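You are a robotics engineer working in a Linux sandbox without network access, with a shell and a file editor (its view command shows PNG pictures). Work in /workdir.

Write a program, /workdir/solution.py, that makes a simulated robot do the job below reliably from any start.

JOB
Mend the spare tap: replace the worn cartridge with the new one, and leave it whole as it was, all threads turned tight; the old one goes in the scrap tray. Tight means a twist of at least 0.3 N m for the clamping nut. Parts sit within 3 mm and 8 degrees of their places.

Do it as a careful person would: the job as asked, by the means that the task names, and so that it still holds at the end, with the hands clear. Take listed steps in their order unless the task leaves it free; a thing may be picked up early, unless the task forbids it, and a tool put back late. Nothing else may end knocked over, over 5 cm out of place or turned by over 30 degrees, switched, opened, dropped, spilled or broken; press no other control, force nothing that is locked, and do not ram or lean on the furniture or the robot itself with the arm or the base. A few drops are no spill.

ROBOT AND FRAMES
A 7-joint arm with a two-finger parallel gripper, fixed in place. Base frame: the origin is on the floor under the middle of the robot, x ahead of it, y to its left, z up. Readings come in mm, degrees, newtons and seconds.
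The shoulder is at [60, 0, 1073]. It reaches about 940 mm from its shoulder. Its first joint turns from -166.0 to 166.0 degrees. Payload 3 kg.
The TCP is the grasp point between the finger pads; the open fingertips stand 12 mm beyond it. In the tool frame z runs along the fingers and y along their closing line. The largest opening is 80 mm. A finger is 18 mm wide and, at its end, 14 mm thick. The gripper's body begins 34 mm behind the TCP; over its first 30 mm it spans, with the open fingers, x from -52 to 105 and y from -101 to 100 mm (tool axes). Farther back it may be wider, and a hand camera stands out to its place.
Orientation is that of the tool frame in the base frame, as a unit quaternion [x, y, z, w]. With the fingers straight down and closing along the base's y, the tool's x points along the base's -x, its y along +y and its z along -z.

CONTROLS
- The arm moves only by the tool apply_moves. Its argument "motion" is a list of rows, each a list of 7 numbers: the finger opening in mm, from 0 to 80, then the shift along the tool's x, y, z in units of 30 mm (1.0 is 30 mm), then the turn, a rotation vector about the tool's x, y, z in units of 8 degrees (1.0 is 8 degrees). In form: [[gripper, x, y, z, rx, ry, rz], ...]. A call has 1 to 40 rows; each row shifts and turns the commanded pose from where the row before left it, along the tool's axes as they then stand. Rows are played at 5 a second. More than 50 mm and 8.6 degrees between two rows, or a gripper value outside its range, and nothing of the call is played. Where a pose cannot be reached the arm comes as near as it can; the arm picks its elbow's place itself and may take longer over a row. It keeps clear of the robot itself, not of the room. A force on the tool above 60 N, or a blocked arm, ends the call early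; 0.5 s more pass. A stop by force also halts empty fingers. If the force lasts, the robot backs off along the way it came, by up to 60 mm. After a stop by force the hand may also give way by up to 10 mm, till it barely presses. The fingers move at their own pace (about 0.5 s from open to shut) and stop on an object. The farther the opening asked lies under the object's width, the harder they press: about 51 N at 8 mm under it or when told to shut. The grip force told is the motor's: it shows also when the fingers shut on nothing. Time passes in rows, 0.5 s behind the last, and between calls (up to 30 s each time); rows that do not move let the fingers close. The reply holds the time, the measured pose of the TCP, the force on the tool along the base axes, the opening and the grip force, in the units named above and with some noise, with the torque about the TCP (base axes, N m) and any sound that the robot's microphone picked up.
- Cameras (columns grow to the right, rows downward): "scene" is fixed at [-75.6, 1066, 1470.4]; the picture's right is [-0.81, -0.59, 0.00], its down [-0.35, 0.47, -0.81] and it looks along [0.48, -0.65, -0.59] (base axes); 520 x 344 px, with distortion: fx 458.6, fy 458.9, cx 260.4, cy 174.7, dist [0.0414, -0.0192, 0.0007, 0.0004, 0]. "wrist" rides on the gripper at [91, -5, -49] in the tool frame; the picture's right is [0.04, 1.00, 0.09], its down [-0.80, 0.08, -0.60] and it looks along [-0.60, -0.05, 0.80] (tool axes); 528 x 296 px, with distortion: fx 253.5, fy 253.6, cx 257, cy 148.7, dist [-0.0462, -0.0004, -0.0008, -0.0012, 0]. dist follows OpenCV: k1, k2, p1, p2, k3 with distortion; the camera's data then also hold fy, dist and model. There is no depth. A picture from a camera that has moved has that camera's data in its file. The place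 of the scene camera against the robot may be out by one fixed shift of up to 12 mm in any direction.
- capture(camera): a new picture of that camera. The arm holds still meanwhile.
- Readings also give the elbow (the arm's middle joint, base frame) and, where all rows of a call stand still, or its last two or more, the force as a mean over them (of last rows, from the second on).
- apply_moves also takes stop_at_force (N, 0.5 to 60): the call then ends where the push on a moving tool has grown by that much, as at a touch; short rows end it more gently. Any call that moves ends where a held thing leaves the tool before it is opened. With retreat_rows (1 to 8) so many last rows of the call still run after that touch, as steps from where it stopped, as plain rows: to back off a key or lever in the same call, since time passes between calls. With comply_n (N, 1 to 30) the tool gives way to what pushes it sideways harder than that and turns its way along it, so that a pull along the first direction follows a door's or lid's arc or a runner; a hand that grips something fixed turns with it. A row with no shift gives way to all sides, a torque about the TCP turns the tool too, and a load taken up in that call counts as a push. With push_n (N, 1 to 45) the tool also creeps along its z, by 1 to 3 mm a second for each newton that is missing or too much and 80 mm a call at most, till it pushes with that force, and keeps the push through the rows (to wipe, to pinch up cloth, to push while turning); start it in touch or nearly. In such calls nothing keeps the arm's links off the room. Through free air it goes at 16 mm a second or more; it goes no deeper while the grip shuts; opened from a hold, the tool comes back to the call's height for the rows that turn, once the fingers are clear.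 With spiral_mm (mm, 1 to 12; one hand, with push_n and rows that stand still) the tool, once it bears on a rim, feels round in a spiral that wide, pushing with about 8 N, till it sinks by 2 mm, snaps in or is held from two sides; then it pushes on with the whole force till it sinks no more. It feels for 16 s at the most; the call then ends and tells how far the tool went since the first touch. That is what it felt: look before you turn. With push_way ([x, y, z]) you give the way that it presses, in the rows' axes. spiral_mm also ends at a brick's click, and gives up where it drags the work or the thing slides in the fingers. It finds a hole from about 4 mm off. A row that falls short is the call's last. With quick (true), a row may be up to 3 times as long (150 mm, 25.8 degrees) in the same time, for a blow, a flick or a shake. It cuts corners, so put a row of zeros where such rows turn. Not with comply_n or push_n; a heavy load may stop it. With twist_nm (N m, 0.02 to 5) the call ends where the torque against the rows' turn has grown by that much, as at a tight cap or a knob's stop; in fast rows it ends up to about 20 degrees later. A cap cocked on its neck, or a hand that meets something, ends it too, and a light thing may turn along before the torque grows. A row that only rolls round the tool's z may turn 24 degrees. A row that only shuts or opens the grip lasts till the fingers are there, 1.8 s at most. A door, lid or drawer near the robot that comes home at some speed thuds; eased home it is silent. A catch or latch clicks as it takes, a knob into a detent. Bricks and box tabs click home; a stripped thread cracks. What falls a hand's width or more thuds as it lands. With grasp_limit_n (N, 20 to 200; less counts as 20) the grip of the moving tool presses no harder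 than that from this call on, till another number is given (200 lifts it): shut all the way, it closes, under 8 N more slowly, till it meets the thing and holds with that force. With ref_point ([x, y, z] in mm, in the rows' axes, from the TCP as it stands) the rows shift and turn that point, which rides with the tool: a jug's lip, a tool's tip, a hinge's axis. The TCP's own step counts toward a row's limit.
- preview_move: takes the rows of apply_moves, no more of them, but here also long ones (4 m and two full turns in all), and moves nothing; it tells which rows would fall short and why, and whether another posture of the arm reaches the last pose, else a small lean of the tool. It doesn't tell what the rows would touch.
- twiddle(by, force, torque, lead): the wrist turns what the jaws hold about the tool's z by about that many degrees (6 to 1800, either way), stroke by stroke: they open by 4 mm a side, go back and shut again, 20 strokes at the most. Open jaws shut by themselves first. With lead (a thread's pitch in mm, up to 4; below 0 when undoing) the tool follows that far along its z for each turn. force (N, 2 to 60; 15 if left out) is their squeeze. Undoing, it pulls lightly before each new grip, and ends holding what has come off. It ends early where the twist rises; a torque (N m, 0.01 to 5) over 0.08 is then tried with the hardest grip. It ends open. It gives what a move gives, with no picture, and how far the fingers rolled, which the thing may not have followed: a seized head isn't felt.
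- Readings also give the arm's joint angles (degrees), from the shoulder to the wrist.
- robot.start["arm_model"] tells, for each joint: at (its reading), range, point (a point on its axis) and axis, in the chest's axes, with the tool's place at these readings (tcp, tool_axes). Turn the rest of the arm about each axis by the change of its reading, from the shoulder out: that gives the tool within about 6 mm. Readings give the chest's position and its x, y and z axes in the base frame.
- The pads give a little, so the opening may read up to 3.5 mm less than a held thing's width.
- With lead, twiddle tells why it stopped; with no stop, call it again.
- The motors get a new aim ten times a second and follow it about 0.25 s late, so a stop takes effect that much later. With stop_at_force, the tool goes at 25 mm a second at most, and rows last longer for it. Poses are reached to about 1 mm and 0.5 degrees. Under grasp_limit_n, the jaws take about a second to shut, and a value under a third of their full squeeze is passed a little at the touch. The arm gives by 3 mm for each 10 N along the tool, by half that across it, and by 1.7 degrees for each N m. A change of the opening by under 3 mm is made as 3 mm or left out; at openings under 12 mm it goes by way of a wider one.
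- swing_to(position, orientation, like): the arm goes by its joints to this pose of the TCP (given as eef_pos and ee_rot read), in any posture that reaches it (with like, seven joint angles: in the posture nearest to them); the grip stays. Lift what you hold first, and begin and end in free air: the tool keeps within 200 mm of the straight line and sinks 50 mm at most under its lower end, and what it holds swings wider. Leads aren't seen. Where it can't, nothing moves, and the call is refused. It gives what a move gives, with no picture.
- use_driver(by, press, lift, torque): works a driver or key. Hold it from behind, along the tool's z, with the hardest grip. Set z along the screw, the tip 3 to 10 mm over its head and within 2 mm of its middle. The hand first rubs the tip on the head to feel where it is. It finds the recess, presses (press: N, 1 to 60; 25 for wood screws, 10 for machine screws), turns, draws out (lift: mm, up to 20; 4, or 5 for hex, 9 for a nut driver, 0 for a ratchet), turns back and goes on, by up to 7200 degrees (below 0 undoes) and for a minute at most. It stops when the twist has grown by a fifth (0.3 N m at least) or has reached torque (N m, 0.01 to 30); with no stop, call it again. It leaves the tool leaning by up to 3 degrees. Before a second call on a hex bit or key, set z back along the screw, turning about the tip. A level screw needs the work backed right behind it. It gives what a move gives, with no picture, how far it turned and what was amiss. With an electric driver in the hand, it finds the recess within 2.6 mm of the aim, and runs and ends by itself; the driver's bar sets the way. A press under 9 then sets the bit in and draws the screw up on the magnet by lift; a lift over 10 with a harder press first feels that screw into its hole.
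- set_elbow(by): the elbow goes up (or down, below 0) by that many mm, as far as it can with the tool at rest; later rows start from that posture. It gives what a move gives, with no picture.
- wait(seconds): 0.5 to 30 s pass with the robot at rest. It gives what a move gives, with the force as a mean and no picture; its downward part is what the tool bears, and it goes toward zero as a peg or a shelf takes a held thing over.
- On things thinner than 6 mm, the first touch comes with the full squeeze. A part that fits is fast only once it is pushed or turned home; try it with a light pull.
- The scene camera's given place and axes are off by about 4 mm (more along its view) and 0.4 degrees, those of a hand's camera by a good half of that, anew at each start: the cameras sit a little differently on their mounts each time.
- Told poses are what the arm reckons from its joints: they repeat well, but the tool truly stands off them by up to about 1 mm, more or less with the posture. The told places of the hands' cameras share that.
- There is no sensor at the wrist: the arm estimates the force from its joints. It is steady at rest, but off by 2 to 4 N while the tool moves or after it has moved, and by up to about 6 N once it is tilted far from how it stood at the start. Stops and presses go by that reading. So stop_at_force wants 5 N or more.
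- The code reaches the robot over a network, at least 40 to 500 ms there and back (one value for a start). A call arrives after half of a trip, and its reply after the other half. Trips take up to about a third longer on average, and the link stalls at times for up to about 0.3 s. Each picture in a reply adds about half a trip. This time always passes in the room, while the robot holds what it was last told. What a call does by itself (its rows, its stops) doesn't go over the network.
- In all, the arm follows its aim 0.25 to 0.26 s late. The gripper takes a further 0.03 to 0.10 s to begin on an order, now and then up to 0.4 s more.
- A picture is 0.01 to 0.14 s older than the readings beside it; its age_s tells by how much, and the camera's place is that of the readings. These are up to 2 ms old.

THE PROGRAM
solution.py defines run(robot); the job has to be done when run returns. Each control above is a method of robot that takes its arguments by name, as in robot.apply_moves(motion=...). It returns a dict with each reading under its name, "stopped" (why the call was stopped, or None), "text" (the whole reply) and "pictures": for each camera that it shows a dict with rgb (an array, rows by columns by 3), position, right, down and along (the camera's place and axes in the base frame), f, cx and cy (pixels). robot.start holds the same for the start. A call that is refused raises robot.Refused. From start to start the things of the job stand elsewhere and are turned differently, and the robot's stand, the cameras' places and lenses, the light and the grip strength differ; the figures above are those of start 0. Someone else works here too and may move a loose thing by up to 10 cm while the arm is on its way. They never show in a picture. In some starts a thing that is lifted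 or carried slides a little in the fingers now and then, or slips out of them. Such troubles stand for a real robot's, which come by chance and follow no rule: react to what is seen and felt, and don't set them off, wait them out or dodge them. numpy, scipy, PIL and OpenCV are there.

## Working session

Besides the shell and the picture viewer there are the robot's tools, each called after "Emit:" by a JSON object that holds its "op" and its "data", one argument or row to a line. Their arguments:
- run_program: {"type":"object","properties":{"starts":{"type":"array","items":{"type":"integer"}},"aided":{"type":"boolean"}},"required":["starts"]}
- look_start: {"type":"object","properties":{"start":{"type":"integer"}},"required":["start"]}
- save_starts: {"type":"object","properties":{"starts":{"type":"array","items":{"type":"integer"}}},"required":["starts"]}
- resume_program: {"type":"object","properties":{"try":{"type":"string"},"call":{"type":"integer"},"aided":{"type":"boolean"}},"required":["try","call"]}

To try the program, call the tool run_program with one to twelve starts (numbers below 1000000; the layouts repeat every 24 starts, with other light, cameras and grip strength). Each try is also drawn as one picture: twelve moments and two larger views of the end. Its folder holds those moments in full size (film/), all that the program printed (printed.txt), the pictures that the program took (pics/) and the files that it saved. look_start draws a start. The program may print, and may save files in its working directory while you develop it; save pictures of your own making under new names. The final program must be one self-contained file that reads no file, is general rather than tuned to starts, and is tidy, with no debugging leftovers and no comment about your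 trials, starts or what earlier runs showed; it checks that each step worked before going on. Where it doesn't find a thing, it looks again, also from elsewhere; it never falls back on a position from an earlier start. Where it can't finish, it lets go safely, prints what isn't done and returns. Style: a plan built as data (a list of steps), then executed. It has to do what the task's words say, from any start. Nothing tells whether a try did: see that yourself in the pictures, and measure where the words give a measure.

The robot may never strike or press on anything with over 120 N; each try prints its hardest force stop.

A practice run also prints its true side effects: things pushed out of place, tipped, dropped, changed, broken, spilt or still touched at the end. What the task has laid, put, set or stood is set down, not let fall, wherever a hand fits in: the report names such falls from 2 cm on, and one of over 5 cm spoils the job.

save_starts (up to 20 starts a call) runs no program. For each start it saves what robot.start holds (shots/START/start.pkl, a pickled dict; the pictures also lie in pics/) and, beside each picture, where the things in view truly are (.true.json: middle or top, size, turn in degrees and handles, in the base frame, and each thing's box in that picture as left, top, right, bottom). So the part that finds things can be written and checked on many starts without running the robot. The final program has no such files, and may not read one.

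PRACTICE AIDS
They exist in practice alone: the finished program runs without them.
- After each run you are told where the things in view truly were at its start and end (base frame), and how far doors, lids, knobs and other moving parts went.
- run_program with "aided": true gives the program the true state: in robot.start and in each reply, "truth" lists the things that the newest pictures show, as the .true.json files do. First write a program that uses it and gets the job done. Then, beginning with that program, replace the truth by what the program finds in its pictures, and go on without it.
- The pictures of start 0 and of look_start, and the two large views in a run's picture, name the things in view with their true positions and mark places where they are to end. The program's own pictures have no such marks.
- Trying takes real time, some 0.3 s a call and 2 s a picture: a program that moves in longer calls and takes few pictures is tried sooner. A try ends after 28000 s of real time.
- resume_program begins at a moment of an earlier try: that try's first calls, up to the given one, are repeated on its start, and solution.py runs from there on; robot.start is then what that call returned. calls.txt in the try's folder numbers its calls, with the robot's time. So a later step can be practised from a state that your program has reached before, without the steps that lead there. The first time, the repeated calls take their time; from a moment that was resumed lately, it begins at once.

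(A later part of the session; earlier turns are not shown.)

```bash
cd /workdir; python3 -c "
import pickle,json,cv2,numpy as np
ims=[];ws=[]
for s in range(24):
    d=pickle.load(open(f'shots/{s}/start.pkl','rb'))
    t=json.load(open(f'shots/{s}/pics/000_scene.true.json'))
    print(s,d['eef_pos'],d['ee_rot'],d['pictures']['scene']['position'],d['pictures']['scene']['f'],d['pictures']['wrist']['f'],d['pictures']['scene']['rgb'].shape,d['pictures']['wrist']['rgb'].shape,d['joint angles'])
    for th in t['things']: print('    ',{k:v for k,v in th.items() if k!='box'})
    ims.append(cv2.resize(d['pictures']['scene']['rgb'],(520,344)))
    ws.append(cv2.resize(d['pictures']['wrist']['rgb'],(528,296)))
for k in range(2):
    cv2.imwrite(f'/tmp/m{k}.png',np.vstack([np.hstack(ims[12*k+i*3:12*k+i*3+3]) for i in range(4)])[:,:,::-1])
d=pickle.load(open(f'shots/0/start.pkl','rb'))
cv2.imwrite('/tmp/z.png',cv2.resize(d['pictures']['scene']['rgb'][60:300,20:300,::-1],None,fx=5,fy=5,interpolation=cv2.INTER_CUBIC))
import scipy;print(cv2.__version__,scipy.__version__,np.__version__)
"
```

```text
0 [-22.3, 401.9, 1076.3] [0.0, 1.0, 0.001, 0.0] [ -75.6 1066.  1470.4] 458.6 253.5 (344, 520, 3) (296, 528, 3) [69.9, -27.9, 29.2, 142.5, 14.9, 63.0, 89.3]
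     {'name': 'new cartridge', 'centre': [334.0, 485.0, 766.0], 'size': [32.0, 34.0, 57.0], 'yaw': -143.0, 'tilt': 0, 'foot_top_z': [737.0, 795.0]}
     {'name': 'dome cover', 'centre': [472.0, 559.0, 842.0], 'size': [46.0, 46.0, 24.0], 'yaw': -86.0, 'tilt': 0, 'foot_top_z': [830.0, 854.0]}
     {'name': 'mixer handle', 'centre': [438.0, 557.0, 873.0], 'size': [41.0, 108.0, 34.0], 'yaw': -86.0, 'tilt': 0, 'foot_top_z': [856.0, 891.0]}
     {'name': 'scrap tray', 'top': [502.0, 383.0, 741.0], 'size': [89.0, 89.0], 'yaw': -84.0}
1 [281.4, 484.0, 1120.4] [0.0, 1.0, 0.001, 0.0] [-230.9  966.1 1407.1] 463.2 212.2 (344, 520, 3) (296, 528, 3) [63.7, -4.5, 1.6, 116.5, 0.1, 68.0, 65.3]
     {'name': 'new cartridge', 'centre': [277.0, 573.0, 763.0], 'size': [34.0, 36.0, 60.0], 'yaw': -103.0, 'tilt': 0, 'foot_top_z': [733.0, 793.0]}
     {'name': 'dome cover', 'centre': [433.0, 630.0, 843.0], 'size': [49.0, 49.0, 25.0], 'yaw': -77.0, 'tilt': 0, 'foot_top_z': [831.0, 856.0]}
     {'name': 'mixer handle', 'centre': [398.0, 623.0, 876.0], 'size': [43.0, 114.0, 36.0], 'yaw': -77.0, 'tilt': 0, 'foot_top_z': [858.0, 894.0]}
     {'name': 'scrap tray', 'top': [446.0, 450.0, 737.0], 'size': [87.0, 87.0], 'yaw': -23.0}
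     {'name': 'scrap tray', 'centre': [446.0, 450.0, 744.0], 'size': [95.0, 95.0, 21.0], 'yaw': -23.0, 'tilt': 0, 'foot_top_z': [733.0, 754.0]}
     {'name': 'green mailer left inner wall', 'centre': [380.0, 291.0, 735.0], 'handles': [[374.0, 314.0, 735.0]], 'moves': 'turns', 'axis': [0.96, 0.27, 0.0], 'pivot': [388.0, 262.0, 735.0], 'now': 0.0, 'shut_open': [90.0, 0.0]}
2 [-28.7, 394.7, 1191.4] [0.0, 1.0, 0.0, 0.0] [ 256.4 -133.5 1391.5] 486.8 223.9 (344, 520, 3) (296, 528, 3) [66.5, -32.8, 28.3, 128.6, 15.1, 81.3, 88.5]
     {'name': 'new cartridge', 'centre': [453.0, 511.0, 780.0], 'size': [34.0, 36.0, 61.0], 'yaw': -139.0, 'tilt': 0, 'foot_top_z': [749.0, 810.0]}
     {'name': 'dome cover', 'centre': [411.0, 647.0, 861.0], 'size': [49.0, 49.0, 26.0], 'yaw': -60.0, 'tilt': 0, 'foot_top_z': [848.0, 873.0]}
     {'name': 'mixer handle', 'centre': [380.0, 629.0, 894.0], 'size': [43.0, 115.0, 36.0], 'yaw': -60.0, 'tilt': 0, 'foot_top_z': [876.0, 912.0]}
     {'name': 'scrap tray', 'top': [291.0, 571.0, 753.0], 'size': [85.0, 85.0], 'yaw': -133.0}
3 [-114.4, 413.5, 1112.8] [0.0, 1.0, 0.0, 0.0] [-329.9 1012.  1412.6] 472.5 231.8 (344, 520, 3) (296, 528, 3) [101.0, -19.2, 10.9, 132.5, 3.9, 66.4, 109.7]
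     {'name': 'new cartridge', 'centre': [116.0, 499.0, 770.0], 'size': [34.0, 36.0, 60.0], 'yaw': 103.0, 'tilt': 0, 'foot_top_z': [740.0, 800.0]}
     {'name': 'dome cover', 'centre': [216.0, 667.0, 850.0], 'size': [49.0, 49.0, 25.0], 'yaw': -60.0, 'tilt': 0, 'foot_top_z': [837.0, 863.0]}
     {'name': 'mixer handle', 'centre': [186.0, 649.0, 883.0], 'size': [43.0, 114.0, 36.0], 'yaw': -60.0, 'tilt': 0, 'foot_top_z': [865.0, 901.0]}
     {'name': 'scrap tray', 'top': [207.0, 420.0, 744.0], 'size': [88.0, 88.0], 'yaw': 100.0}
4 [354.7, 139.3, 1128.0] [0.001, 1.0, 0.001, 0.001] [  -4.4  897.5 1433.3] 458.6 236.5 (344, 520, 3) (296, 528, 3) [31.6, -43.0, -5.1, 148.7, -3.6, 74.1, 28.9]
     {'name': 'new cartridge', 'centre': [339.0, 416.0, 764.0], 'size': [33.0, 35.0, 59.0], 'yaw': -33.0, 'tilt': 0, 'foot_top_z': [735.0, 794.0]}
     {'name': 'dome cover', 'centre': [498.0, 493.0, 843.0], 'size': [48.0, 48.0, 25.0], 'yaw': -91.0, 'tilt': 0, 'foot_top_z': [831.0, 855.0]}
     {'name': 'mixer handle', 'centre': [464.0, 494.0, 875.0], 'size': [42.0, 112.0, 35.0], 'yaw': -91.0, 'tilt': 0, 'foot_top_z': [858.0, 893.0]}
     {'name': 'scrap tray', 'top': [416.0, 296.0, 738.0], 'size': [88.0, 88.0], 'yaw': -34.0}
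     {'name': 'green mailer left front ear', 'centre': [330.0, 80.0, 736.0], 'handles': [[339.0, 100.0, 736.0]], 'moves': 'turns', 'axis': [0.96, -0.27, 0.0], 'pivot': [320.0, 55.0, 736.0], 'now': -0.0, 'shut_open': [90.0, 0.0]}
     {'name': 'green mailer left inner wall', 'centre': [439.0, 129.0, 736.0], 'handles': [[445.0, 151.0, 736.0]], 'moves': 'turns', 'axis': [0.96, -0.27, 0.0], 'pivot': [430.0, 99.0, 736.0], 'now': 0.0, 'shut_open': [90.0, 0.0]}
     {'name': 'green mailer left wall top', 'centre': [429.0, 96.0, 736.0], 'moves': 'turns', 'axis': [0.96, -0.27, 0.0], 'pivot': [428.0, 93.0, 736.0], 'now': 0.0, 'shut_open': [90.0, 0.0]}
     {'name': 'green mailer left outer wall', 'centre': [420.0, 63.0, 736.0], 'moves': 'turns', 'axis': [0.96, -0.27, 0.0], 'pivot': [411.0, 32.0, 736.0], 'now': 0.0, 'shut_open': [90.0, 0.0]}
     {'name': 'scrap tray', 'centre': [416.0, 296.0, 745.0], 'size': [96.0, 96.0, 20.0], 'yaw': -34.0, 'tilt': 0, 'foot_top_z': [735.0, 755.0]}
     {'name': 'green mailer left back ear', 'centre': [506.0, 30.0, 736.0], 'handles': [[508.0, 52.0, 736.0]], 'moves': 'turns', 'axis': [0.96, -0.27, 0.0], 'pivot': [500.0, 3.0, 736.0], 'now': 0.0, 'shut_open': [90.0, 0.0]}
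     {'name': 'green mailer front wall', 'centre': [294.0, -42.0, 736.0], 'moves': 'turns', 'axis': [0.27, 0.96, 0.0], 'pivot': [324.0, -50.0, 736.0], 'now': 0.0, 'shut_open': [90.0, 0.0]}
     {'name': 'green mailer', 'centre': [383.0, -67.0, 736.0], 'size': [206.0, 123.0, 3.0], 'yaw': -106.0, 'tilt': 0, 'foot_top_z': [735.0, 738.0]}
5 [386.2, 202.5, 1085.7] [0.0, 1.0, 0.0, 0.0] [  19.2  738.9 1559.8] 477.2 234.7 (344, 520, 3) (296, 528, 3) [31.9, -29.7, 0.0, 145.9, -0.1, 63.8, 31.9]
     {'name': 'new cartridge', 'centre': [323.0, 229.0, 774.0], 'size': [33.0, 36.0, 60.0], 'yaw': -102.0, 'tilt': 0, 'foot_top_z': [744.0, 804.0]}
     {'name': 'dome cover', 'centre': [499.0, 374.0, 853.0], 'size': [48.0, 48.0, 25.0], 'yaw': -88.0, 'tilt': 0, 'foot_top_z': [841.0, 866.0]}
     {'name': 'mixer handle', 'centre': [464.0, 373.0, 886.0], 'size': [43.0, 113.0, 36.0], 'yaw': -88.0, 'tilt': 0, 'foot_top_z': [868.0, 904.0]}
     {'name': 'scrap tray', 'top': [506.0, 174.0, 748.0], 'size': [88.0, 88.0], 'yaw': -66.0}
     {'name': 'scrap tray', 'centre': [506.0, 174.0, 754.0], 'size': [95.0, 95.0, 21.0], 'yaw': -66.0, 'tilt': 0, 'foot_top_z': [744.0, 765.0]}
     {'name': 'dish soap bar', 'centre': [601.0, 110.0, 755.0], 'size': [80.0, 50.0, 21.0], 'yaw': 50.0, 'tilt': 0, 'foot_top_z': [744.0, 766.0]}
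     {'name': 'green mailer left inner wall', 'centre': [484.0, 5.0, 746.0], 'handles': [[493.0, 26.0, 746.0]], 'moves': 'turns', 'axis': [0.92, -0.39, 0.0], 'pivot': [472.0, -24.0, 746.0], 'now': 0.0, 'shut_open': [90.0, 0.0]}
     {'name': 'green mailer left front ear', 'centre': [370.0, -31.0, 746.0], 'handles': [[382.0, -12.0, 746.0]], 'moves': 'turns', 'axis': [0.92, -0.39, 0.0], 'pivot': [357.0, -55.0, 746.0], 'now': -0.0, 'shut_open': [90.0, 0.0]}
     {'name': 'green mailer left wall top', 'centre': [471.0, -27.0, 746.0], 'moves': 'turns', 'axis': [0.92, -0.39, 0.0], 'pivot': [469.0, -30.0, 746.0], 'now': 0.0, 'shut_open': [90.0, 0.0]}
     {'name': 'green mailer left outer wall', 'centre': [457.0, -59.0, 746.0], 'moves': 'turns', 'axis': [0.92, -0.39, 0.0], 'pivot': [445.0, -88.0, 746.0], 'now': 0.0, 'shut_open': [90.0, 0.0]}
6 [350.4, 420.4, 1118.4] [0.0, 1.0, 0.001, 0.001] [ 169.5 -241.9 1314.3] 404.8 234.7 (344, 520, 3) (296, 528, 3) [55.2, -8.2, 0.2, 120.9, 0.0, 67.2, 55.4]
     {'name': 'new cartridge', 'centre': [409.0, 406.0, 766.0], 'size': [34.0, 36.0, 61.0], 'yaw': 54.0, 'tilt': 0, 'foot_top_z': [735.0, 796.0]}
     {'name': 'dome cover', 'centre': [490.0, 446.0, 846.0], 'size': [49.0, 49.0, 25.0], 'yaw': -90.0, 'tilt': 0, 'foot_top_z': [834.0, 859.0]}
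     {'name': 'mixer handle', 'centre': [455.0, 447.0, 880.0], 'size': [43.0, 115.0, 36.0], 'yaw': -90.0, 'tilt': 0, 'foot_top_z': [861.0, 898.0]}
     {'name': 'scrap tray', 'top': [366.0, 239.0, 739.0], 'size': [90.0, 90.0], 'yaw': -18.0}
     {'name': 'scrap tray', 'centre': [366.0, 239.0, 746.0], 'size': [98.0, 98.0, 21.0], 'yaw': -18.0, 'tilt': 0, 'foot_top_z': [735.0, 756.0]}
7 [403.3, 75.5, 1115.8] [0.001, 1.0, 0.0, -0.001] [ 135.  1083.7 1415.1] 401.3 214.6 (344, 520, 3) (296, 528, 3) [10.2, -37.3, 1.9, 146.9, 1.2, 70.4, 11.4]
     {'name': 'new cartridge', 'centre': [347.0, 599.0, 774.0], 'size': [34.0, 37.0, 62.0], 'yaw': 51.0, 'tilt': 0, 'foot_top_z': [743.0, 805.0]}
     {'name': 'dome cover', 'centre': [474.0, 571.0, 856.0], 'size': [50.0, 50.0, 26.0], 'yaw': -82.0, 'tilt': 0, 'foot_top_z': [843.0, 869.0]}
     {'name': 'mixer handle', 'centre': [438.0, 565.0, 890.0], 'size': [44.0, 117.0, 37.0], 'yaw': -82.0, 'tilt': 0, 'foot_top_z': [871.0, 908.0]}
     {'name': 'scrap tray', 'top': [418.0, 338.0, 747.0], 'size': [85.0, 85.0], 'yaw': -42.0}
     {'name': 'green mailer front wall', 'centre': [378.0, 38.0, 745.0], 'moves': 'turns', 'axis': [0.08, 1.0, 0.0], 'pivot': [410.0, 36.0, 745.0], 'now': 0.0, 'shut_open': [90.0, 0.0]}
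     {'name': 'green mailer', 'centre': [471.0, 31.0, 745.0], 'size': [206.0, 123.0, 3.0], 'yaw': -94.0, 'tilt': 0, 'foot_top_z': [743.0, 746.0]}
     {'name': 'green mailer left front ear', 'centre': [389.0, 165.0, 745.0], 'handles': [[395.0, 187.0, 745.0]], 'moves': 'turns', 'axis': [1.0, -0.08, 0.0], 'pivot': [385.0, 138.0, 745.0], 'now': -0.0, 'shut_open': [90.0, 0.0]}
     {'name': 'green mailer left outer wall', 'centre': [481.0, 166.0, 745.0], 'moves': 'turns', 'axis': [1.0, -0.08, 0.0], 'pivot': [479.0, 134.0, 745.0], 'now': 0.0, 'shut_open': [90.0, 0.0]}
     {'name': 'green mailer left wall top', 'centre': [484.0, 200.0, 745.0], 'moves': 'turns', 'axis': [1.0, -0.08, 0.0], 'pivot': [484.0, 197.0, 745.0], 'now': 0.0, 'shut_open': [90.0, 0.0]}
     {'name': 'green mailer right front ear', 'centre': [369.0, -89.0, 745.0], 'handles': [[372.0, -111.0, 745.0]], 'moves': 'turns', 'axis': [-1.0, 0.08, 0.0], 'pivot': [370.0, -61.0, 745.0], 'now': -0.0, 'shut_open': [90.0, 0.0]}
     {'name': 'green mailer back wall', 'centre': [564.0, 24.0, 745.0], 'moves': 'turns', 'axis': [-0.08, -1.0, 0.0], 'pivot': [532.0, 26.0, 745.0], 'now': -0.0, 'shut_open': [90.0, 0.0]}
     {'name': 'green mailer left inner wall', 'centre': [487.0, 235.0, 745.0], 'handles': [[489.0, 258.0, 745.0]], 'moves': 'turns', 'axis': [1.0, -0.08, 0.0], 'pivot': [484.0, 204.0, 745.0], 'now': 0.0, 'shut_open': [90.0, 0.0]}
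     {'name': 'green mailer left back ear', 'centre': [572.0, 151.0, 745.0], 'handles': [[570.0, 173.0, 745.0]], 'moves': 'turns', 'axis': [1.0, -0.08, 0.0], 'pivot': [572.0, 123.0, 745.0], 'now': 0.0, 'shut_open': [90.0, 0.0]}
     {'name': 'green mailer right outer wall', 'centre': [460.0, -104.0, 745.0], 'moves': 'turns', 'axis': [-1.0, 0.08, 0.0], 'pivot': [463.0, -72.0, 745.0], 'now': 0.0, 'shut_open': [90.0, 0.0]}
     {'name': 'green mailer right wall top', 'centre': [458.0, -138.0, 745.0], 'moves': 'turns', 'axis': [-1.0, 0.08, 0.0], 'pivot': [458.0, -135.0, 745.0], 'now': 0.0, 'shut_open': [90.0, 0.0]}
     {'name': 'green mailer right back ear', 'centre': [552.0, -103.0, 745.0], 'handles': [[547.0, -125.0, 745.0]], 'moves': 'turns', 'axis': [-1.0, 0.08, 0.0], 'pivot': [557.0, -76.0, 745.0], 'now': 0.0, 'shut_open': [90.0, 0.0]}
8 [243.7, 366.9, 1168.5] [0.0, 1.0, 0.0, 0.0] [-495.7  730.6 1857.8] 463.2 248.2 (344, 520, 3) (296, 528, 3) [84.2, -28.4, -17.2, 131.3, -8.3, 76.2, 71.0]
     {'name': 'new cartridge', 'centre': [188.0, 468.0, 768.0], 'size': [33.0, 36.0, 60.0], 'yaw': 100.0, 'tilt': 0, 'foot_top_z': [738.0, 798.0]}
     {'name': 'dome cover', 'centre': [232.0, 651.0, 848.0], 'size': [48.0, 48.0, 25.0], 'yaw': -55.0, 'tilt': 0, 'foot_top_z': [835.0, 860.0]}
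     {'name': 'mixer handle', 'centre': [203.0, 631.0, 881.0], 'size': [43.0, 113.0, 36.0], 'yaw': -55.0, 'tilt': 0, 'foot_top_z': [863.0, 898.0]}
     {'name': 'scrap tray', 'top': [282.0, 393.0, 742.0], 'size': [89.0, 89.0], 'yaw': 77.0}
     {'name': 'scrap tray', 'centre': [282.0, 393.0, 749.0], 'size': [97.0, 97.0, 21.0], 'yaw': 77.0, 'tilt': 0, 'foot_top_z': [738.0, 759.0]}
     {'name': 'green mailer left inner wall', 'centre': [347.0, 314.0, 740.0], 'handles': [[334.0, 334.0, 740.0]], 'moves': 'turns', 'axis': [0.83, 0.56, 0.0], 'pivot': [364.0, 289.0, 740.0], 'now': 0.0, 'shut_open': [90.0, 0.0]}
9 [-123.6, 469.3, 1143.1] [0.0, 1.0, 0.0, 0.0] [-447.4  941.4 1386. ] 472.5 233.8 (344, 520, 3) (296, 528, 3) [75.6, -12.1, 33.0, 119.1, 7.0, 71.2, 105.8]
     {'name': 'new cartridge', 'centre': [186.0, 354.0, 775.0], 'size': [33.0, 35.0, 60.0], 'yaw': -118.0, 'tilt': 0, 'foot_top_z': [745.0, 805.0]}
     {'name': 'dome cover', 'centre': [182.0, 644.0, 854.0], 'size': [48.0, 48.0, 25.0], 'yaw': -57.0, 'tilt': 0, 'foot_top_z': [841.0, 866.0]}
     {'name': 'mixer handle', 'centre': [153.0, 625.0, 887.0], 'size': [42.0, 112.0, 36.0], 'yaw': -57.0, 'tilt': 0, 'foot_top_z': [869.0, 904.0]}
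     {'name': 'scrap tray', 'top': [229.0, 490.0, 749.0], 'size': [89.0, 89.0], 'yaw': -56.0}
10 [424.6, -248.7, 1097.4] [0.0, 1.0, 0.0, 0.0] [ 150.1  418.4 1546.8] 467.8 262.1 (344, 520, 3) (296, 528, 3) [15.8, -28.3, -44.7, 134.7, -21.1, 67.7, -17.0]
     {'name': 'new cartridge', 'centre': [557.0, 205.0, 771.0], 'size': [33.0, 36.0, 60.0], 'yaw': 47.0, 'tilt': 0, 'foot_top_z': [741.0, 801.0]}
     {'name': 'dome cover', 'centre': [619.0, 123.0, 851.0], 'size': [48.0, 48.0, 25.0], 'yaw': -77.0, 'tilt': 0, 'foot_top_z': [838.0, 863.0]}
     {'name': 'mixer handle', 'centre': [584.0, 115.0, 883.0], 'size': [42.0, 113.0, 36.0], 'yaw': -77.0, 'tilt': 0, 'foot_top_z': [865.0, 901.0]}
     {'name': 'scrap tray', 'top': [487.0, 39.0, 745.0], 'size': [85.0, 85.0], 'yaw': 172.0}
     {'name': 'green mailer left front ear', 'centre': [581.0, -255.0, 743.0], 'handles': [[589.0, -234.0, 743.0]], 'moves': 'turns', 'axis': [0.98, -0.2, 0.0], 'pivot': [574.0, -282.0, 743.0], 'now': -0.0, 'shut_open': [90.0, 0.0]}
     {'name': 'green mailer front wall', 'centre': [554.0, -380.0, 743.0], 'moves': 'turns', 'axis': [0.2, 0.98, 0.0], 'pivot': [585.0, -386.0, 743.0], 'now': 0.0, 'shut_open': [90.0, 0.0]}
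     {'name': 'green mailer left outer wall', 'centre': [672.0, -266.0, 743.0], 'moves': 'turns', 'axis': [0.98, -0.2, 0.0], 'pivot': [666.0, -297.0, 743.0], 'now': 0.0, 'shut_open': [90.0, 0.0]}
     {'name': 'green mailer left wall top', 'centre': [679.0, -232.0, 743.0], 'moves': 'turns', 'axis': [0.98, -0.2, 0.0], 'pivot': [679.0, -236.0, 743.0], 'now': 0.0, 'shut_open': [90.0, 0.0]}
     {'name': 'green mailer left inner wall', 'centre': [686.0, -198.0, 743.0], 'handles': [[691.0, -176.0, 743.0]], 'moves': 'turns', 'axis': [0.98, -0.2, 0.0], 'pivot': [680.0, -229.0, 743.0], 'now': 0.0, 'shut_open': [90.0, 0.0]}
     {'name': 'green mailer', 'centre': [645.0, -398.0, 743.0], 'size': [206.0, 123.0, 3.0], 'yaw': -102.0, 'tilt': 0, 'foot_top_z': [741.0, 744.0]}
     {'name': 'green mailer right front ear', 'centre': [530.0, -505.0, 743.0], 'handles': [[529.0, -527.0, 743.0]], 'moves': 'turns', 'axis': [-0.98, 0.2, 0.0], 'pivot': [533.0, -477.0, 743.0], 'now': -0.0, 'shut_open': [90.0, 0.0]}
< truncated lines 94-104 >
... 417.0, 742.0], 'size': [86.0, 86.0], 'yaw': 178.0}
     {'name': 'green mailer left wall top', 'centre': [505.0, 146.0, 737.0], 'moves': 'turns', 'axis': [0.93, 0.36, 0.0], 'pivot': [507.0, 143.0, 737.0], 'now': 0.0, 'shut_open': [90.0, 0.0]}
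     {'name': 'green mailer left outer wall', 'centre': [518.0, 114.0, 737.0], 'moves': 'turns', 'axis': [0.93, 0.36, 0.0], 'pivot': [529.0, 84.0, 737.0], 'now': 0.0, 'shut_open': [90.0, 0.0]}
     {'name': 'green mailer left inner wall', 'centre': [493.0, 178.0, 737.0], 'handles': [[485.0, 200.0, 737.0]], 'moves': 'turns', 'axis': [0.93, 0.36, 0.0], 'pivot': [504.0, 149.0, 737.0], 'now': 0.0, 'shut_open': [90.0, 0.0]}
     {'name': 'green mailer left back ear', 'centre': [606.0, 139.0, 737.0], 'handles': [[595.0, 158.0, 737.0]], 'moves': 'turns', 'axis': [0.93, 0.36, 0.0], 'pivot': [618.0, 114.0, 737.0], 'now': 0.0, 'shut_open': [90.0, 0.0]}
     {'name': 'green mailer left front ear', 'centre': [435.0, 74.0, 737.0], 'handles': [[431.0, 96.0, 737.0]], 'moves': 'turns', 'axis': [0.93, 0.36, 0.0], 'pivot': [443.0, 47.0, 737.0], 'now': -0.0, 'shut_open': [90.0, 0.0]}
13 [269.8, 403.0, 1183.1] [0.0, 1.0, 0.0, 0.0] [ 201.1 -498.2 1523.8] 458.6 275.3 (344, 520, 3) (296, 528, 3) [60.7, -19.2, 1.5, 122.6, 0.5, 76.6, 62.1]
     {'name': 'new cartridge', 'centre': [376.0, 307.0, 773.0], 'size': [33.0, 35.0, 59.0], 'yaw': 147.0, 'tilt': 0, 'foot_top_z': [743.0, 802.0]}
     {'name': 'dome cover', 'centre': [493.0, 521.0, 851.0], 'size': [48.0, 48.0, 25.0], 'yaw': -82.0, 'tilt': 0, 'foot_top_z': [839.0, 864.0]}
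     {'name': 'mixer handle', 'centre': [459.0, 516.0, 884.0], 'size': [42.0, 112.0, 35.0], 'yaw': -82.0, 'tilt': 0, 'foot_top_z': [866.0, 901.0]}
     {'name': 'scrap tray', 'top': [489.0, 361.0, 747.0], 'size': [91.0, 91.0], 'yaw': 44.0}
14 [153.1, 373.1, 1127.3] [0.001, 1.0, 0.0, 0.001] [-538.1  519.9 1527. ] 463.2 240.5 (344, 520, 3) (296, 528, 3) [75.3, -31.2, 0.7, 140.8, 0.3, 70.3, 75.8]
     {'name': 'new cartridge', 'centre': [108.0, 415.0, 773.0], 'size': [34.0, 37.0, 62.0], 'yaw': 5.0, 'tilt': 0, 'foot_top_z': [742.0, 804.0]}
     {'name': 'dome cover', 'centre': [59.0, 662.0, 855.0], 'size': [50.0, 50.0, 26.0], 'yaw': -44.0, 'tilt': 0, 'foot_top_z': [842.0, 867.0]}
     {'name': 'mixer handle', 'centre': [34.0, 636.0, 888.0], 'size': [44.0, 116.0, 37.0], 'yaw': -44.0, 'tilt': 0, 'foot_top_z': [870.0, 907.0]}
     {'name': 'scrap tray', 'top': [-3.0, 506.0, 746.0], 'size': [89.0, 89.0], 'yaw': -21.0}
     {'name': 'green mailer left inner wall', 'centre': [219.0, 282.0, 744.0], 'handles': [[199.0, 294.0, 744.0]], 'moves': 'turns', 'axis': [0.5, 0.86, 0.0], 'pivot': [246.0, 266.0, 744.0], 'now': 0.0, 'shut_open': [90.0, 0.0]}
     {'name': 'green mailer left wall top', 'centre': [248.0, 265.0, 744.0], 'moves': 'turns', 'axis': [0.5, 0.86, 0.0], 'pivot': [251.0, 263.0, 744.0], 'now': 0.0, 'shut_open': [90.0, 0.0]}
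     {'name': 'dish soap bar', 'centre': [316.0, 484.0, 754.0], 'size': [72.0, 45.0, 23.0], 'yaw': 57.0, 'tilt': 0, 'foot_top_z': [742.0, 765.0]}
     {'name': 'green mailer left outer wall', 'centre': [279.0, 247.0, 744.0], 'moves': 'turns', 'axis': [0.5, 0.86, 0.0], 'pivot': [306.0, 231.0, 744.0], 'now': 0.0, 'shut_open': [90.0, 0.0]}
     {'name': 'green mailer left back ear', 'centre': [331.0, 322.0, 744.0], 'handles': [[310.0, 330.0, 744.0]], 'moves': 'turns', 'axis': [0.5, 0.86, 0.0], 'pivot': [356.0, 310.0, 744.0], 'now': 0.0, 'shut_open': [90.0, 0.0]}
     {'name': 'scrap tray', 'centre': [-3.0, 506.0, 752.0], 'size': [96.0, 96.0, 21.0], 'yaw': -21.0, 'tilt': 0, 'foot_top_z': [742.0, 763.0]}
     {'name': 'green mailer left front ear', 'centre': [239.0, 164.0, 744.0], 'handles': [[222.0, 178.0, 744.0]], 'moves': 'turns', 'axis': [0.5, 0.86, 0.0], 'pivot': [262.0, 148.0, 744.0], 'now': -0.0, 'shut_open': [90.0, 0.0]}
15 [361.4, 323.2, 1096.4] [0.0, 1.0, 0.0, 0.0] [ 159.7  879.3 1508.6] 477.2 270.3 (344, 520, 3) (296, 528, 3) [46.7, -19.4, 0.3, 135.5, 0.1, 63.9, 46.9]
     {'name': 'new cartridge', 'centre': [478.0, 503.0, 767.0], 'size': [34.0, 36.0, 60.0], 'yaw': 134.0, 'tilt': 0, 'foot_top_z': [737.0, 797.0]}
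     {'name': 'dome cover', 'centre': [597.0, 452.0, 846.0], 'size': [49.0, 49.0, 25.0], 'yaw': -93.0, 'tilt': 0, 'foot_top_z': [834.0, 859.0]}
     {'name': 'mixer handle', 'centre': [562.0, 454.0, 879.0], 'size': [43.0, 114.0, 36.0], 'yaw': -93.0, 'tilt': 0, 'foot_top_z': [861.0, 897.0]}
     {'name': 'scrap tray', 'top': [460.0, 241.0, 741.0], 'size': [90.0, 90.0], 'yaw': 10.0}
     {'name': 'scrap tray', 'centre': [460.0, 241.0, 748.0], 'size': [98.0, 98.0, 22.0], 'yaw': 10.0, 'tilt': 0, 'foot_top_z': [737.0, 759.0]}
16 [454.8, 235.4, 1158.8] [0.0, 1.0, 0.0, 0.0] [ 297.3 1014.6 1454.8] 468.0 215.2 (344, 520, 3) (296, 528, 3) [28.2, -18.1, 2.3, 125.1, 0.8, 73.0, 30.2]
     {'name': 'new cartridge', 'centre': [453.0, 522.0, 775.0], 'size': [33.0, 36.0, 60.0], 'yaw': -119.0, 'tilt': 0, 'foot_top_z': [745.0, 805.0]}
     {'name': 'dome cover', 'centre': [600.0, 446.0, 854.0], 'size': [48.0, 48.0, 25.0], 'yaw': -100.0, 'tilt': 0, 'foot_top_z': [842.0, 867.0]}
     {'name': 'mixer handle', 'centre': [566.0, 452.0, 887.0], 'size': [43.0, 113.0, 36.0], 'yaw': -100.0, 'tilt': 0, 'foot_top_z': [869.0, 905.0]}
     {'name': 'scrap tray', 'top': [444.0, 259.0, 749.0], 'size': [86.0, 86.0], 'yaw': -137.0}
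     {'name': 'scrap tray', 'centre': [444.0, 259.0, 755.0], 'size': [94.0, 94.0, 20.0], 'yaw': -137.0, 'tilt': 0, 'foot_top_z': [745.0, 766.0]}
     {'name': 'green mailer left inner wall', 'centre': [443.0, 100.0, 747.0], 'handles': [[449.0, 122.0, 747.0]], 'moves': 'turns', 'axis': [0.96, -0.26, 0.0], 'pivot': [435.0, 70.0, 747.0], 'now': 0.0, 'shut_open': [90.0, 0.0]}
     {'name': 'green mailer left wall top', 'centre': [434.0, 67.0, 747.0], 'moves': 'turns', 'axis': [0.96, -0.26, 0.0], 'pivot': [433.0, 63.0, 747.0], 'now': 0.0, 'shut_open': [90.0, 0.0]}
17 [422.8, 264.7, 1117.7] [0.0, 1.0, 0.0, 0.0] [ 218.2 -270.5 1505.4] 463.2 243.8 (344, 520, 3) (296, 528, 3) [35.4, -19.0, 0.6, 132.0, 0.2, 67.0, 35.9]
     {'name': 'new cartridge', 'centre': [577.0, 178.0, 771.0], 'size': [34.0, 37.0, 61.0], 'yaw': 55.0, 'tilt': 0, 'foot_top_z': [740.0, 801.0]}
     {'name': 'dome cover', 'centre': [551.0, 274.0, 852.0], 'size': [49.0, 49.0, 26.0], 'yaw': -99.0, 'tilt': 0, 'foot_top_z': [839.0, 865.0]}
     {'name': 'mixer handle', 'centre': [515.0, 279.0, 885.0], 'size': [44.0, 116.0, 37.0], 'yaw': -99.0, 'tilt': 0, 'foot_top_z': [867.0, 904.0]}
     {'name': 'scrap tray', 'top': [380.0, 205.0, 744.0], 'size': [88.0, 88.0], 'yaw': -19.0}
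     {'name': 'scrap tray', 'centre': [380.0, 205.0, 751.0], 'size': [96.0, 96.0, 22.0], 'yaw': -19.0, 'tilt': 0, 'foot_top_z': [740.0, 762.0]}
     {'name': 'spare tap leaflet', 'centre': [756.0, 185.0, 873.0], 'size': [420.0, 193.0, 265.0], 'yaw': -97.0, 'tilt': 0, 'foot_top_z': [740.0, 1005.0]}
18 [381.2, 133.6, 1086.7] [0.0, 1.0, 0.0, 0.0] [  71.3 -259.5 1411.9] 454.1 237.5 (344, 520, 3) (296, 528, 3) [26.4, -37.1, -3.4, 151.1, -2.3, 66.0, 24.6]
     {'name': 'new cartridge', 'centre': [278.0, 425.0, 766.0], 'size': [33.0, 36.0, 60.0], 'yaw': 76.0, 'tilt': 0, 'foot_top_z': [737.0, 796.0]}
     {'name': 'dome cover', 'centre': [457.0, 528.0, 846.0], 'size': [48.0, 48.0, 25.0], 'yaw': -76.0, 'tilt': 0, 'foot_top_z': [833.0, 858.0]}
     {'name': 'mixer handle', 'centre': [423.0, 520.0, 878.0], 'size': [42.0, 113.0, 36.0], 'yaw': -76.0, 'tilt': 0, 'foot_top_z': [861.0, 896.0]}
     {'name': 'scrap tray', 'top': [493.0, 368.0, 741.0], 'size': [86.0, 86.0], 'yaw': -57.0}
     {'name': 'green mailer left front ear', 'centre': [418.0, 148.0, 738.0], 'handles': [[421.0, 170.0, 738.0]], 'moves': 'turns', 'axis': [1.0, 0.04, 0.0], 'pivot': [417.0, 121.0, 738.0], 'now': -0.0, 'shut_open': [90.0, 0.0]}
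     {'name': 'green mailer front wall', 'centre': [422.0, 21.0, 738.0], 'moves': 'turns', 'axis': [-0.04, 1.0, 0.0], 'pivot': [454.0, 22.0, 738.0], 'now': 0.0, 'shut_open': [90.0, 0.0]}
     {'name': 'green mailer left outer wall', 'centre': [509.0, 160.0, 738.0], 'moves': 'turns', 'axis': [1.0, 0.04, 0.0], 'pivot': [511.0, 128.0, 738.0], 'now': 0.0, 'shut_open': [90.0, 0.0]}
     {'name': 'green mailer left wall top', 'centre': [508.0, 195.0, 738.0], 'moves': 'turns', 'axis': [1.0, 0.04, 0.0], 'pivot': [508.0, 191.0, 738.0], 'now': 0.0, 'shut_open': [90.0, 0.0]}
     {'name': 'green mailer left inner wall', 'centre': [507.0, 229.0, 738.0], 'handles': [[506.0, 252.0, 738.0]], 'moves': 'turns', 'axis': [1.0, 0.04, 0.0], 'pivot': [508.0, 198.0, 738.0], 'now': 0.0, 'shut_open': [90.0, 0.0]}
     {'name': 'green mailer', 'centre': [515.0, 25.0, 738.0], 'size': [206.0, 123.0, 3.0], 'yaw': -88.0, 'tilt': 0, 'foot_top_z': [737.0, 740.0]}
     {'name': 'green mailer left back ear', 'centre': [601.0, 156.0, 738.0], 'handles': [[597.0, 178.0, 738.0]], 'moves': 'turns', 'axis': [1.0, 0.04, 0.0], 'pivot': [605.0, 129.0, 738.0], 'now': 0.0, 'shut_open': [90.0, 0.0]}
     {'name': 'green mailer right front ear', 'centre': [429.0, -106.0, 738.0], 'handles': [[434.0, -128.0, 738.0]], 'moves': 'turns', 'axis': [-1.0, -0.04, 0.0], 'pivot': [426.0, -79.0, 738.0], 'now': -0.0, 'shut_open': [90.0, 0.0]}
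     {'name': 'green mailer back wall', 'centre': [608.0, 29.0, 738.0], 'moves': 'turns', 'axis': [0.04, -1.0, 0.0], 'pivot': [577.0, 27.0, 738.0], 'now': -0.0, 'shut_open': [90.0, 0.0]}
     {'name': 'scrap tray', 'centre': [493.0, 368.0, 748.0], 'size': [94.0, 94.0, 22.0], 'yaw': -57.0, 'tilt': 0, 'foot_top_z': [737.0, 758.0]}
     {'name': 'dish soap bar', 'centre': [621.0, 299.0, 748.0], 'size': [76.0, 47.0, 23.0], 'yaw': 43.0, 'tilt': 0, 'foot_top_z': [737.0, 759.0]}
     {'name': 'green mailer right outer wall', 'centre': [521.0, -110.0, 738.0], 'moves': 'turns', 'axis': [-1.0, -0.04, 0.0], 'pivot': [520.0, -78.0, 738.0], 'now': 0.0, 'shut_open': [90.0, 0.0]}
19 [488.3, 261.1, 1160.4] [-0.001, 1.0, 0.0, 0.0] [ -14.8 1007.8 1377.8] 467.8 250.5 (344, 520, 3) (296, 528, 3) [30.9, -10.7, 0.4, 117.4, 0.1, 73.3, 31.2]
     {'name': 'new cartridge', 'centre': [462.0, 439.0, 770.0], 'size': [33.0, 35.0, 59.0], 'yaw': 167.0, 'tilt': 0, 'foot_top_z': [741.0, 800.0]}
     {'name': 'dome cover', 'centre': [573.0, 569.0, 848.0], 'size': [47.0, 47.0, 25.0], 'yaw': -82.0, 'tilt': 0, 'foot_top_z': [836.0, 861.0]}
     {'name': 'mixer handle', 'centre': [539.0, 564.0, 880.0], 'size': [42.0, 111.0, 35.0], 'yaw': -82.0, 'tilt': 0, 'foot_top_z': [863.0, 898.0]}
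     {'name': 'scrap tray', 'top': [593.0, 379.0, 745.0], 'size': [90.0, 90.0], 'yaw': -69.0}
     {'name': 'green mailer left inner wall', 'centre': [538.0, 185.0, 742.0], 'handles': [[532.0, 208.0, 742.0]], 'moves': 'turns', 'axis': [0.97, 0.25, 0.0], 'pivot': [545.0, 155.0, 742.0], 'now': 0.0, 'shut_open': [90.0, 0.0]}
     {'name': 'green mailer left wall top', 'centre': [546.0, 152.0, 742.0], 'moves': 'turns', 'axis': [0.97, 0.25, 0.0], 'pivot': [547.0, 149.0, 742.0], 'now': 0.0, 'shut_open': [90.0, 0.0]}
     {'name': 'scrap tray', 'centre': [593.0, 379.0, 751.0], 'size': [98.0, 98.0, 21.0], 'yaw': -69.0, 'tilt': 0, 'foot_top_z': [741.0, 762.0]}
     {'name': 'green mailer left outer wall', 'centre': [555.0, 118.0, 742.0], 'moves': 'turns', 'axis': [0.97, 0.25, 0.0], 'pivot': [562.0, 88.0, 742.0], 'now': 0.0, 'shut_open': [90.0, 0.0]}
20 [251.1, 500.3, 1151.7] [0.0, 1.0, 0.0, 0.0] [-377.7  782.5 1499.1] 463.2 269.0 (344, 520, 3) (296, 528, 3) [67.7, -4.7, 1.4, 112.1, 0.1, 72.6, 69.0]
     {'name': 'new cartridge', 'centre': [225.0, 309.0, 761.0], 'size': [34.0, 36.0, 61.0], 'yaw': -117.0, 'tilt': 0, 'foot_top_z': [731.0, 792.0]}
     {'name': 'dome cover', 'centre': [212.0, 624.0, 842.0], 'size': [49.0, 49.0, 26.0], 'yaw': -57.0, 'tilt': 0, 'foot_top_z': [829.0, 855.0]}
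     {'name': 'mixer handle', 'centre': [182.0, 605.0, 875.0], 'size': [43.0, 115.0, 36.0], 'yaw': -57.0, 'tilt': 0, 'foot_top_z': [857.0, 893.0]}
     {'name': 'scrap tray', 'top': [299.0, 460.0, 735.0], 'size': [86.0, 86.0], 'yaw': -70.0}
     {'name': 'spare tap leaflet', 'centre': [370.0, 704.0, 864.0], 'size': [420.0, 193.0, 265.0], 'yaw': -60.0, 'tilt': 0, 'foot_top_z': [731.0, 996.0]}
     {'name': 'scrap tray', 'centre': [299.0, 460.0, 742.0], 'size': [93.0, 93.0, 22.0], 'yaw': -70.0, 'tilt': 0, 'foot_top_z': [731.0, 753.0]}
21 [-16.4, 485.1, 1182.7] [0.001, 1.0, 0.001, 0.0] [ -47.4 1011.  1550.2] 458.6 246.3 (344, 520, 3) (296, 528, 3) [65.8, -15.0, 29.5, 116.3, 7.5, 76.8, 92.9]
     {'name': 'new cartridge', 'centre': [414.0, 298.0, 769.0], 'size': [34.0, 37.0, 61.0], 'yaw': 0.0, 'tilt': 0, 'foot_top_z': [738.0, 799.0]}
     {'name': 'dome cover', 'centre': [503.0, 552.0, 850.0], 'size': [50.0, 50.0, 26.0], 'yaw': -82.0, 'tilt': 0, 'foot_top_z': [837.0, 863.0]}
     {'name': 'mixer handle', 'centre': [467.0, 547.0, 883.0], 'size': [44.0, 116.0, 37.0], 'yaw': -82.0, 'tilt': 0, 'foot_top_z': [865.0, 902.0]}
     {'name': 'scrap tray', 'top': [393.0, 433.0, 742.0], 'size': [89.0, 89.0], 'yaw': 109.0}
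22 [370.6, 288.0, 1192.4] [0.0, 1.0, 0.0, 0.0] [-619.2  824.4 1395.5] 430.3 225.2 (344, 520, 3) (296, 528, 3) [40.4, -24.7, 2.0, 126.2, 0.9, 78.6, 42.0]
     {'name': 'new cartridge', 'centre': [27.0, 493.0, 778.0], 'size': [34.0, 36.0, 61.0], 'yaw': -90.0, 'tilt': 0, 'foot_top_z': [748.0, 809.0]}
     {'name': 'dome cover', 'centre': [86.0, 694.0, 859.0], 'size': [49.0, 49.0, 25.0], 'yaw': -50.0, 'tilt': 0, 'foot_top_z': [846.0, 872.0]}
     {'name': 'mixer handle', 'centre': [59.0, 671.0, 892.0], 'size': [43.0, 115.0, 36.0], 'yaw': -50.0, 'tilt': 0, 'foot_top_z': [874.0, 910.0]}
     {'name': 'scrap tray', 'top': [175.0, 557.0, 752.0], 'size': [92.0, 92.0], 'yaw': -171.0}
     {'name': 'green mailer back wall', 'centre': [418.0, 263.0, 749.0], 'moves': 'turns', 'axis': [0.78, -0.62, 0.0], 'pivot': [399.0, 239.0, 749.0], 'now': -0.0, 'shut_open': [90.0, 0.0]}
     {'name': 'green mailer left back ear', 'centre': [318.0, 341.0, 749.0], 'handles': [[298.0, 352.0, 749.0]], 'moves': 'turns', 'axis': [0.62, 0.78, 0.0], 'pivot': [341.0, 326.0, 749.0], 'now': 0.0, 'shut_open': [90.0, 0.0]}
23 [390.1, 330.7, 1186.5] [0.0, 1.0, 0.0, 0.0] [-645.2  880.4 1724.8] 482.0 209.5 (344, 520, 3) (296, 528, 3) [43.8, -17.0, 1.1, 120.0, 0.3, 77.0, 44.8]
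     {'name': 'new cartridge', 'centre': [206.0, 469.0, 773.0], 'size': [34.0, 37.0, 62.0], 'yaw': 160.0, 'tilt': 0, 'foot_top_z': [743.0, 804.0]}
     {'name': 'dome cover', 'centre': [246.0, 638.0, 855.0], 'size': [50.0, 50.0, 26.0], 'yaw': -59.0, 'tilt': 0, 'foot_top_z': [842.0, 868.0]}
     {'name': 'mixer handle', 'centre': [215.0, 620.0, 889.0], 'size': [44.0, 116.0, 37.0], 'yaw': -59.0, 'tilt': 0, 'foot_top_z': [870.0, 907.0]}
     {'name': 'scrap tray', 'top': [111.0, 526.0, 747.0], 'size': [87.0, 87.0], 'yaw': 122.0}
     {'name': 'dish soap bar', 'centre': [464.0, 376.0, 779.0], 'size': [72.0, 45.0, 22.0], 'yaw': -74.0, 'tilt': 90, 'foot_top_z': [743.0, 815.0]}
4.12.0 1.16.1 2.3.5
```

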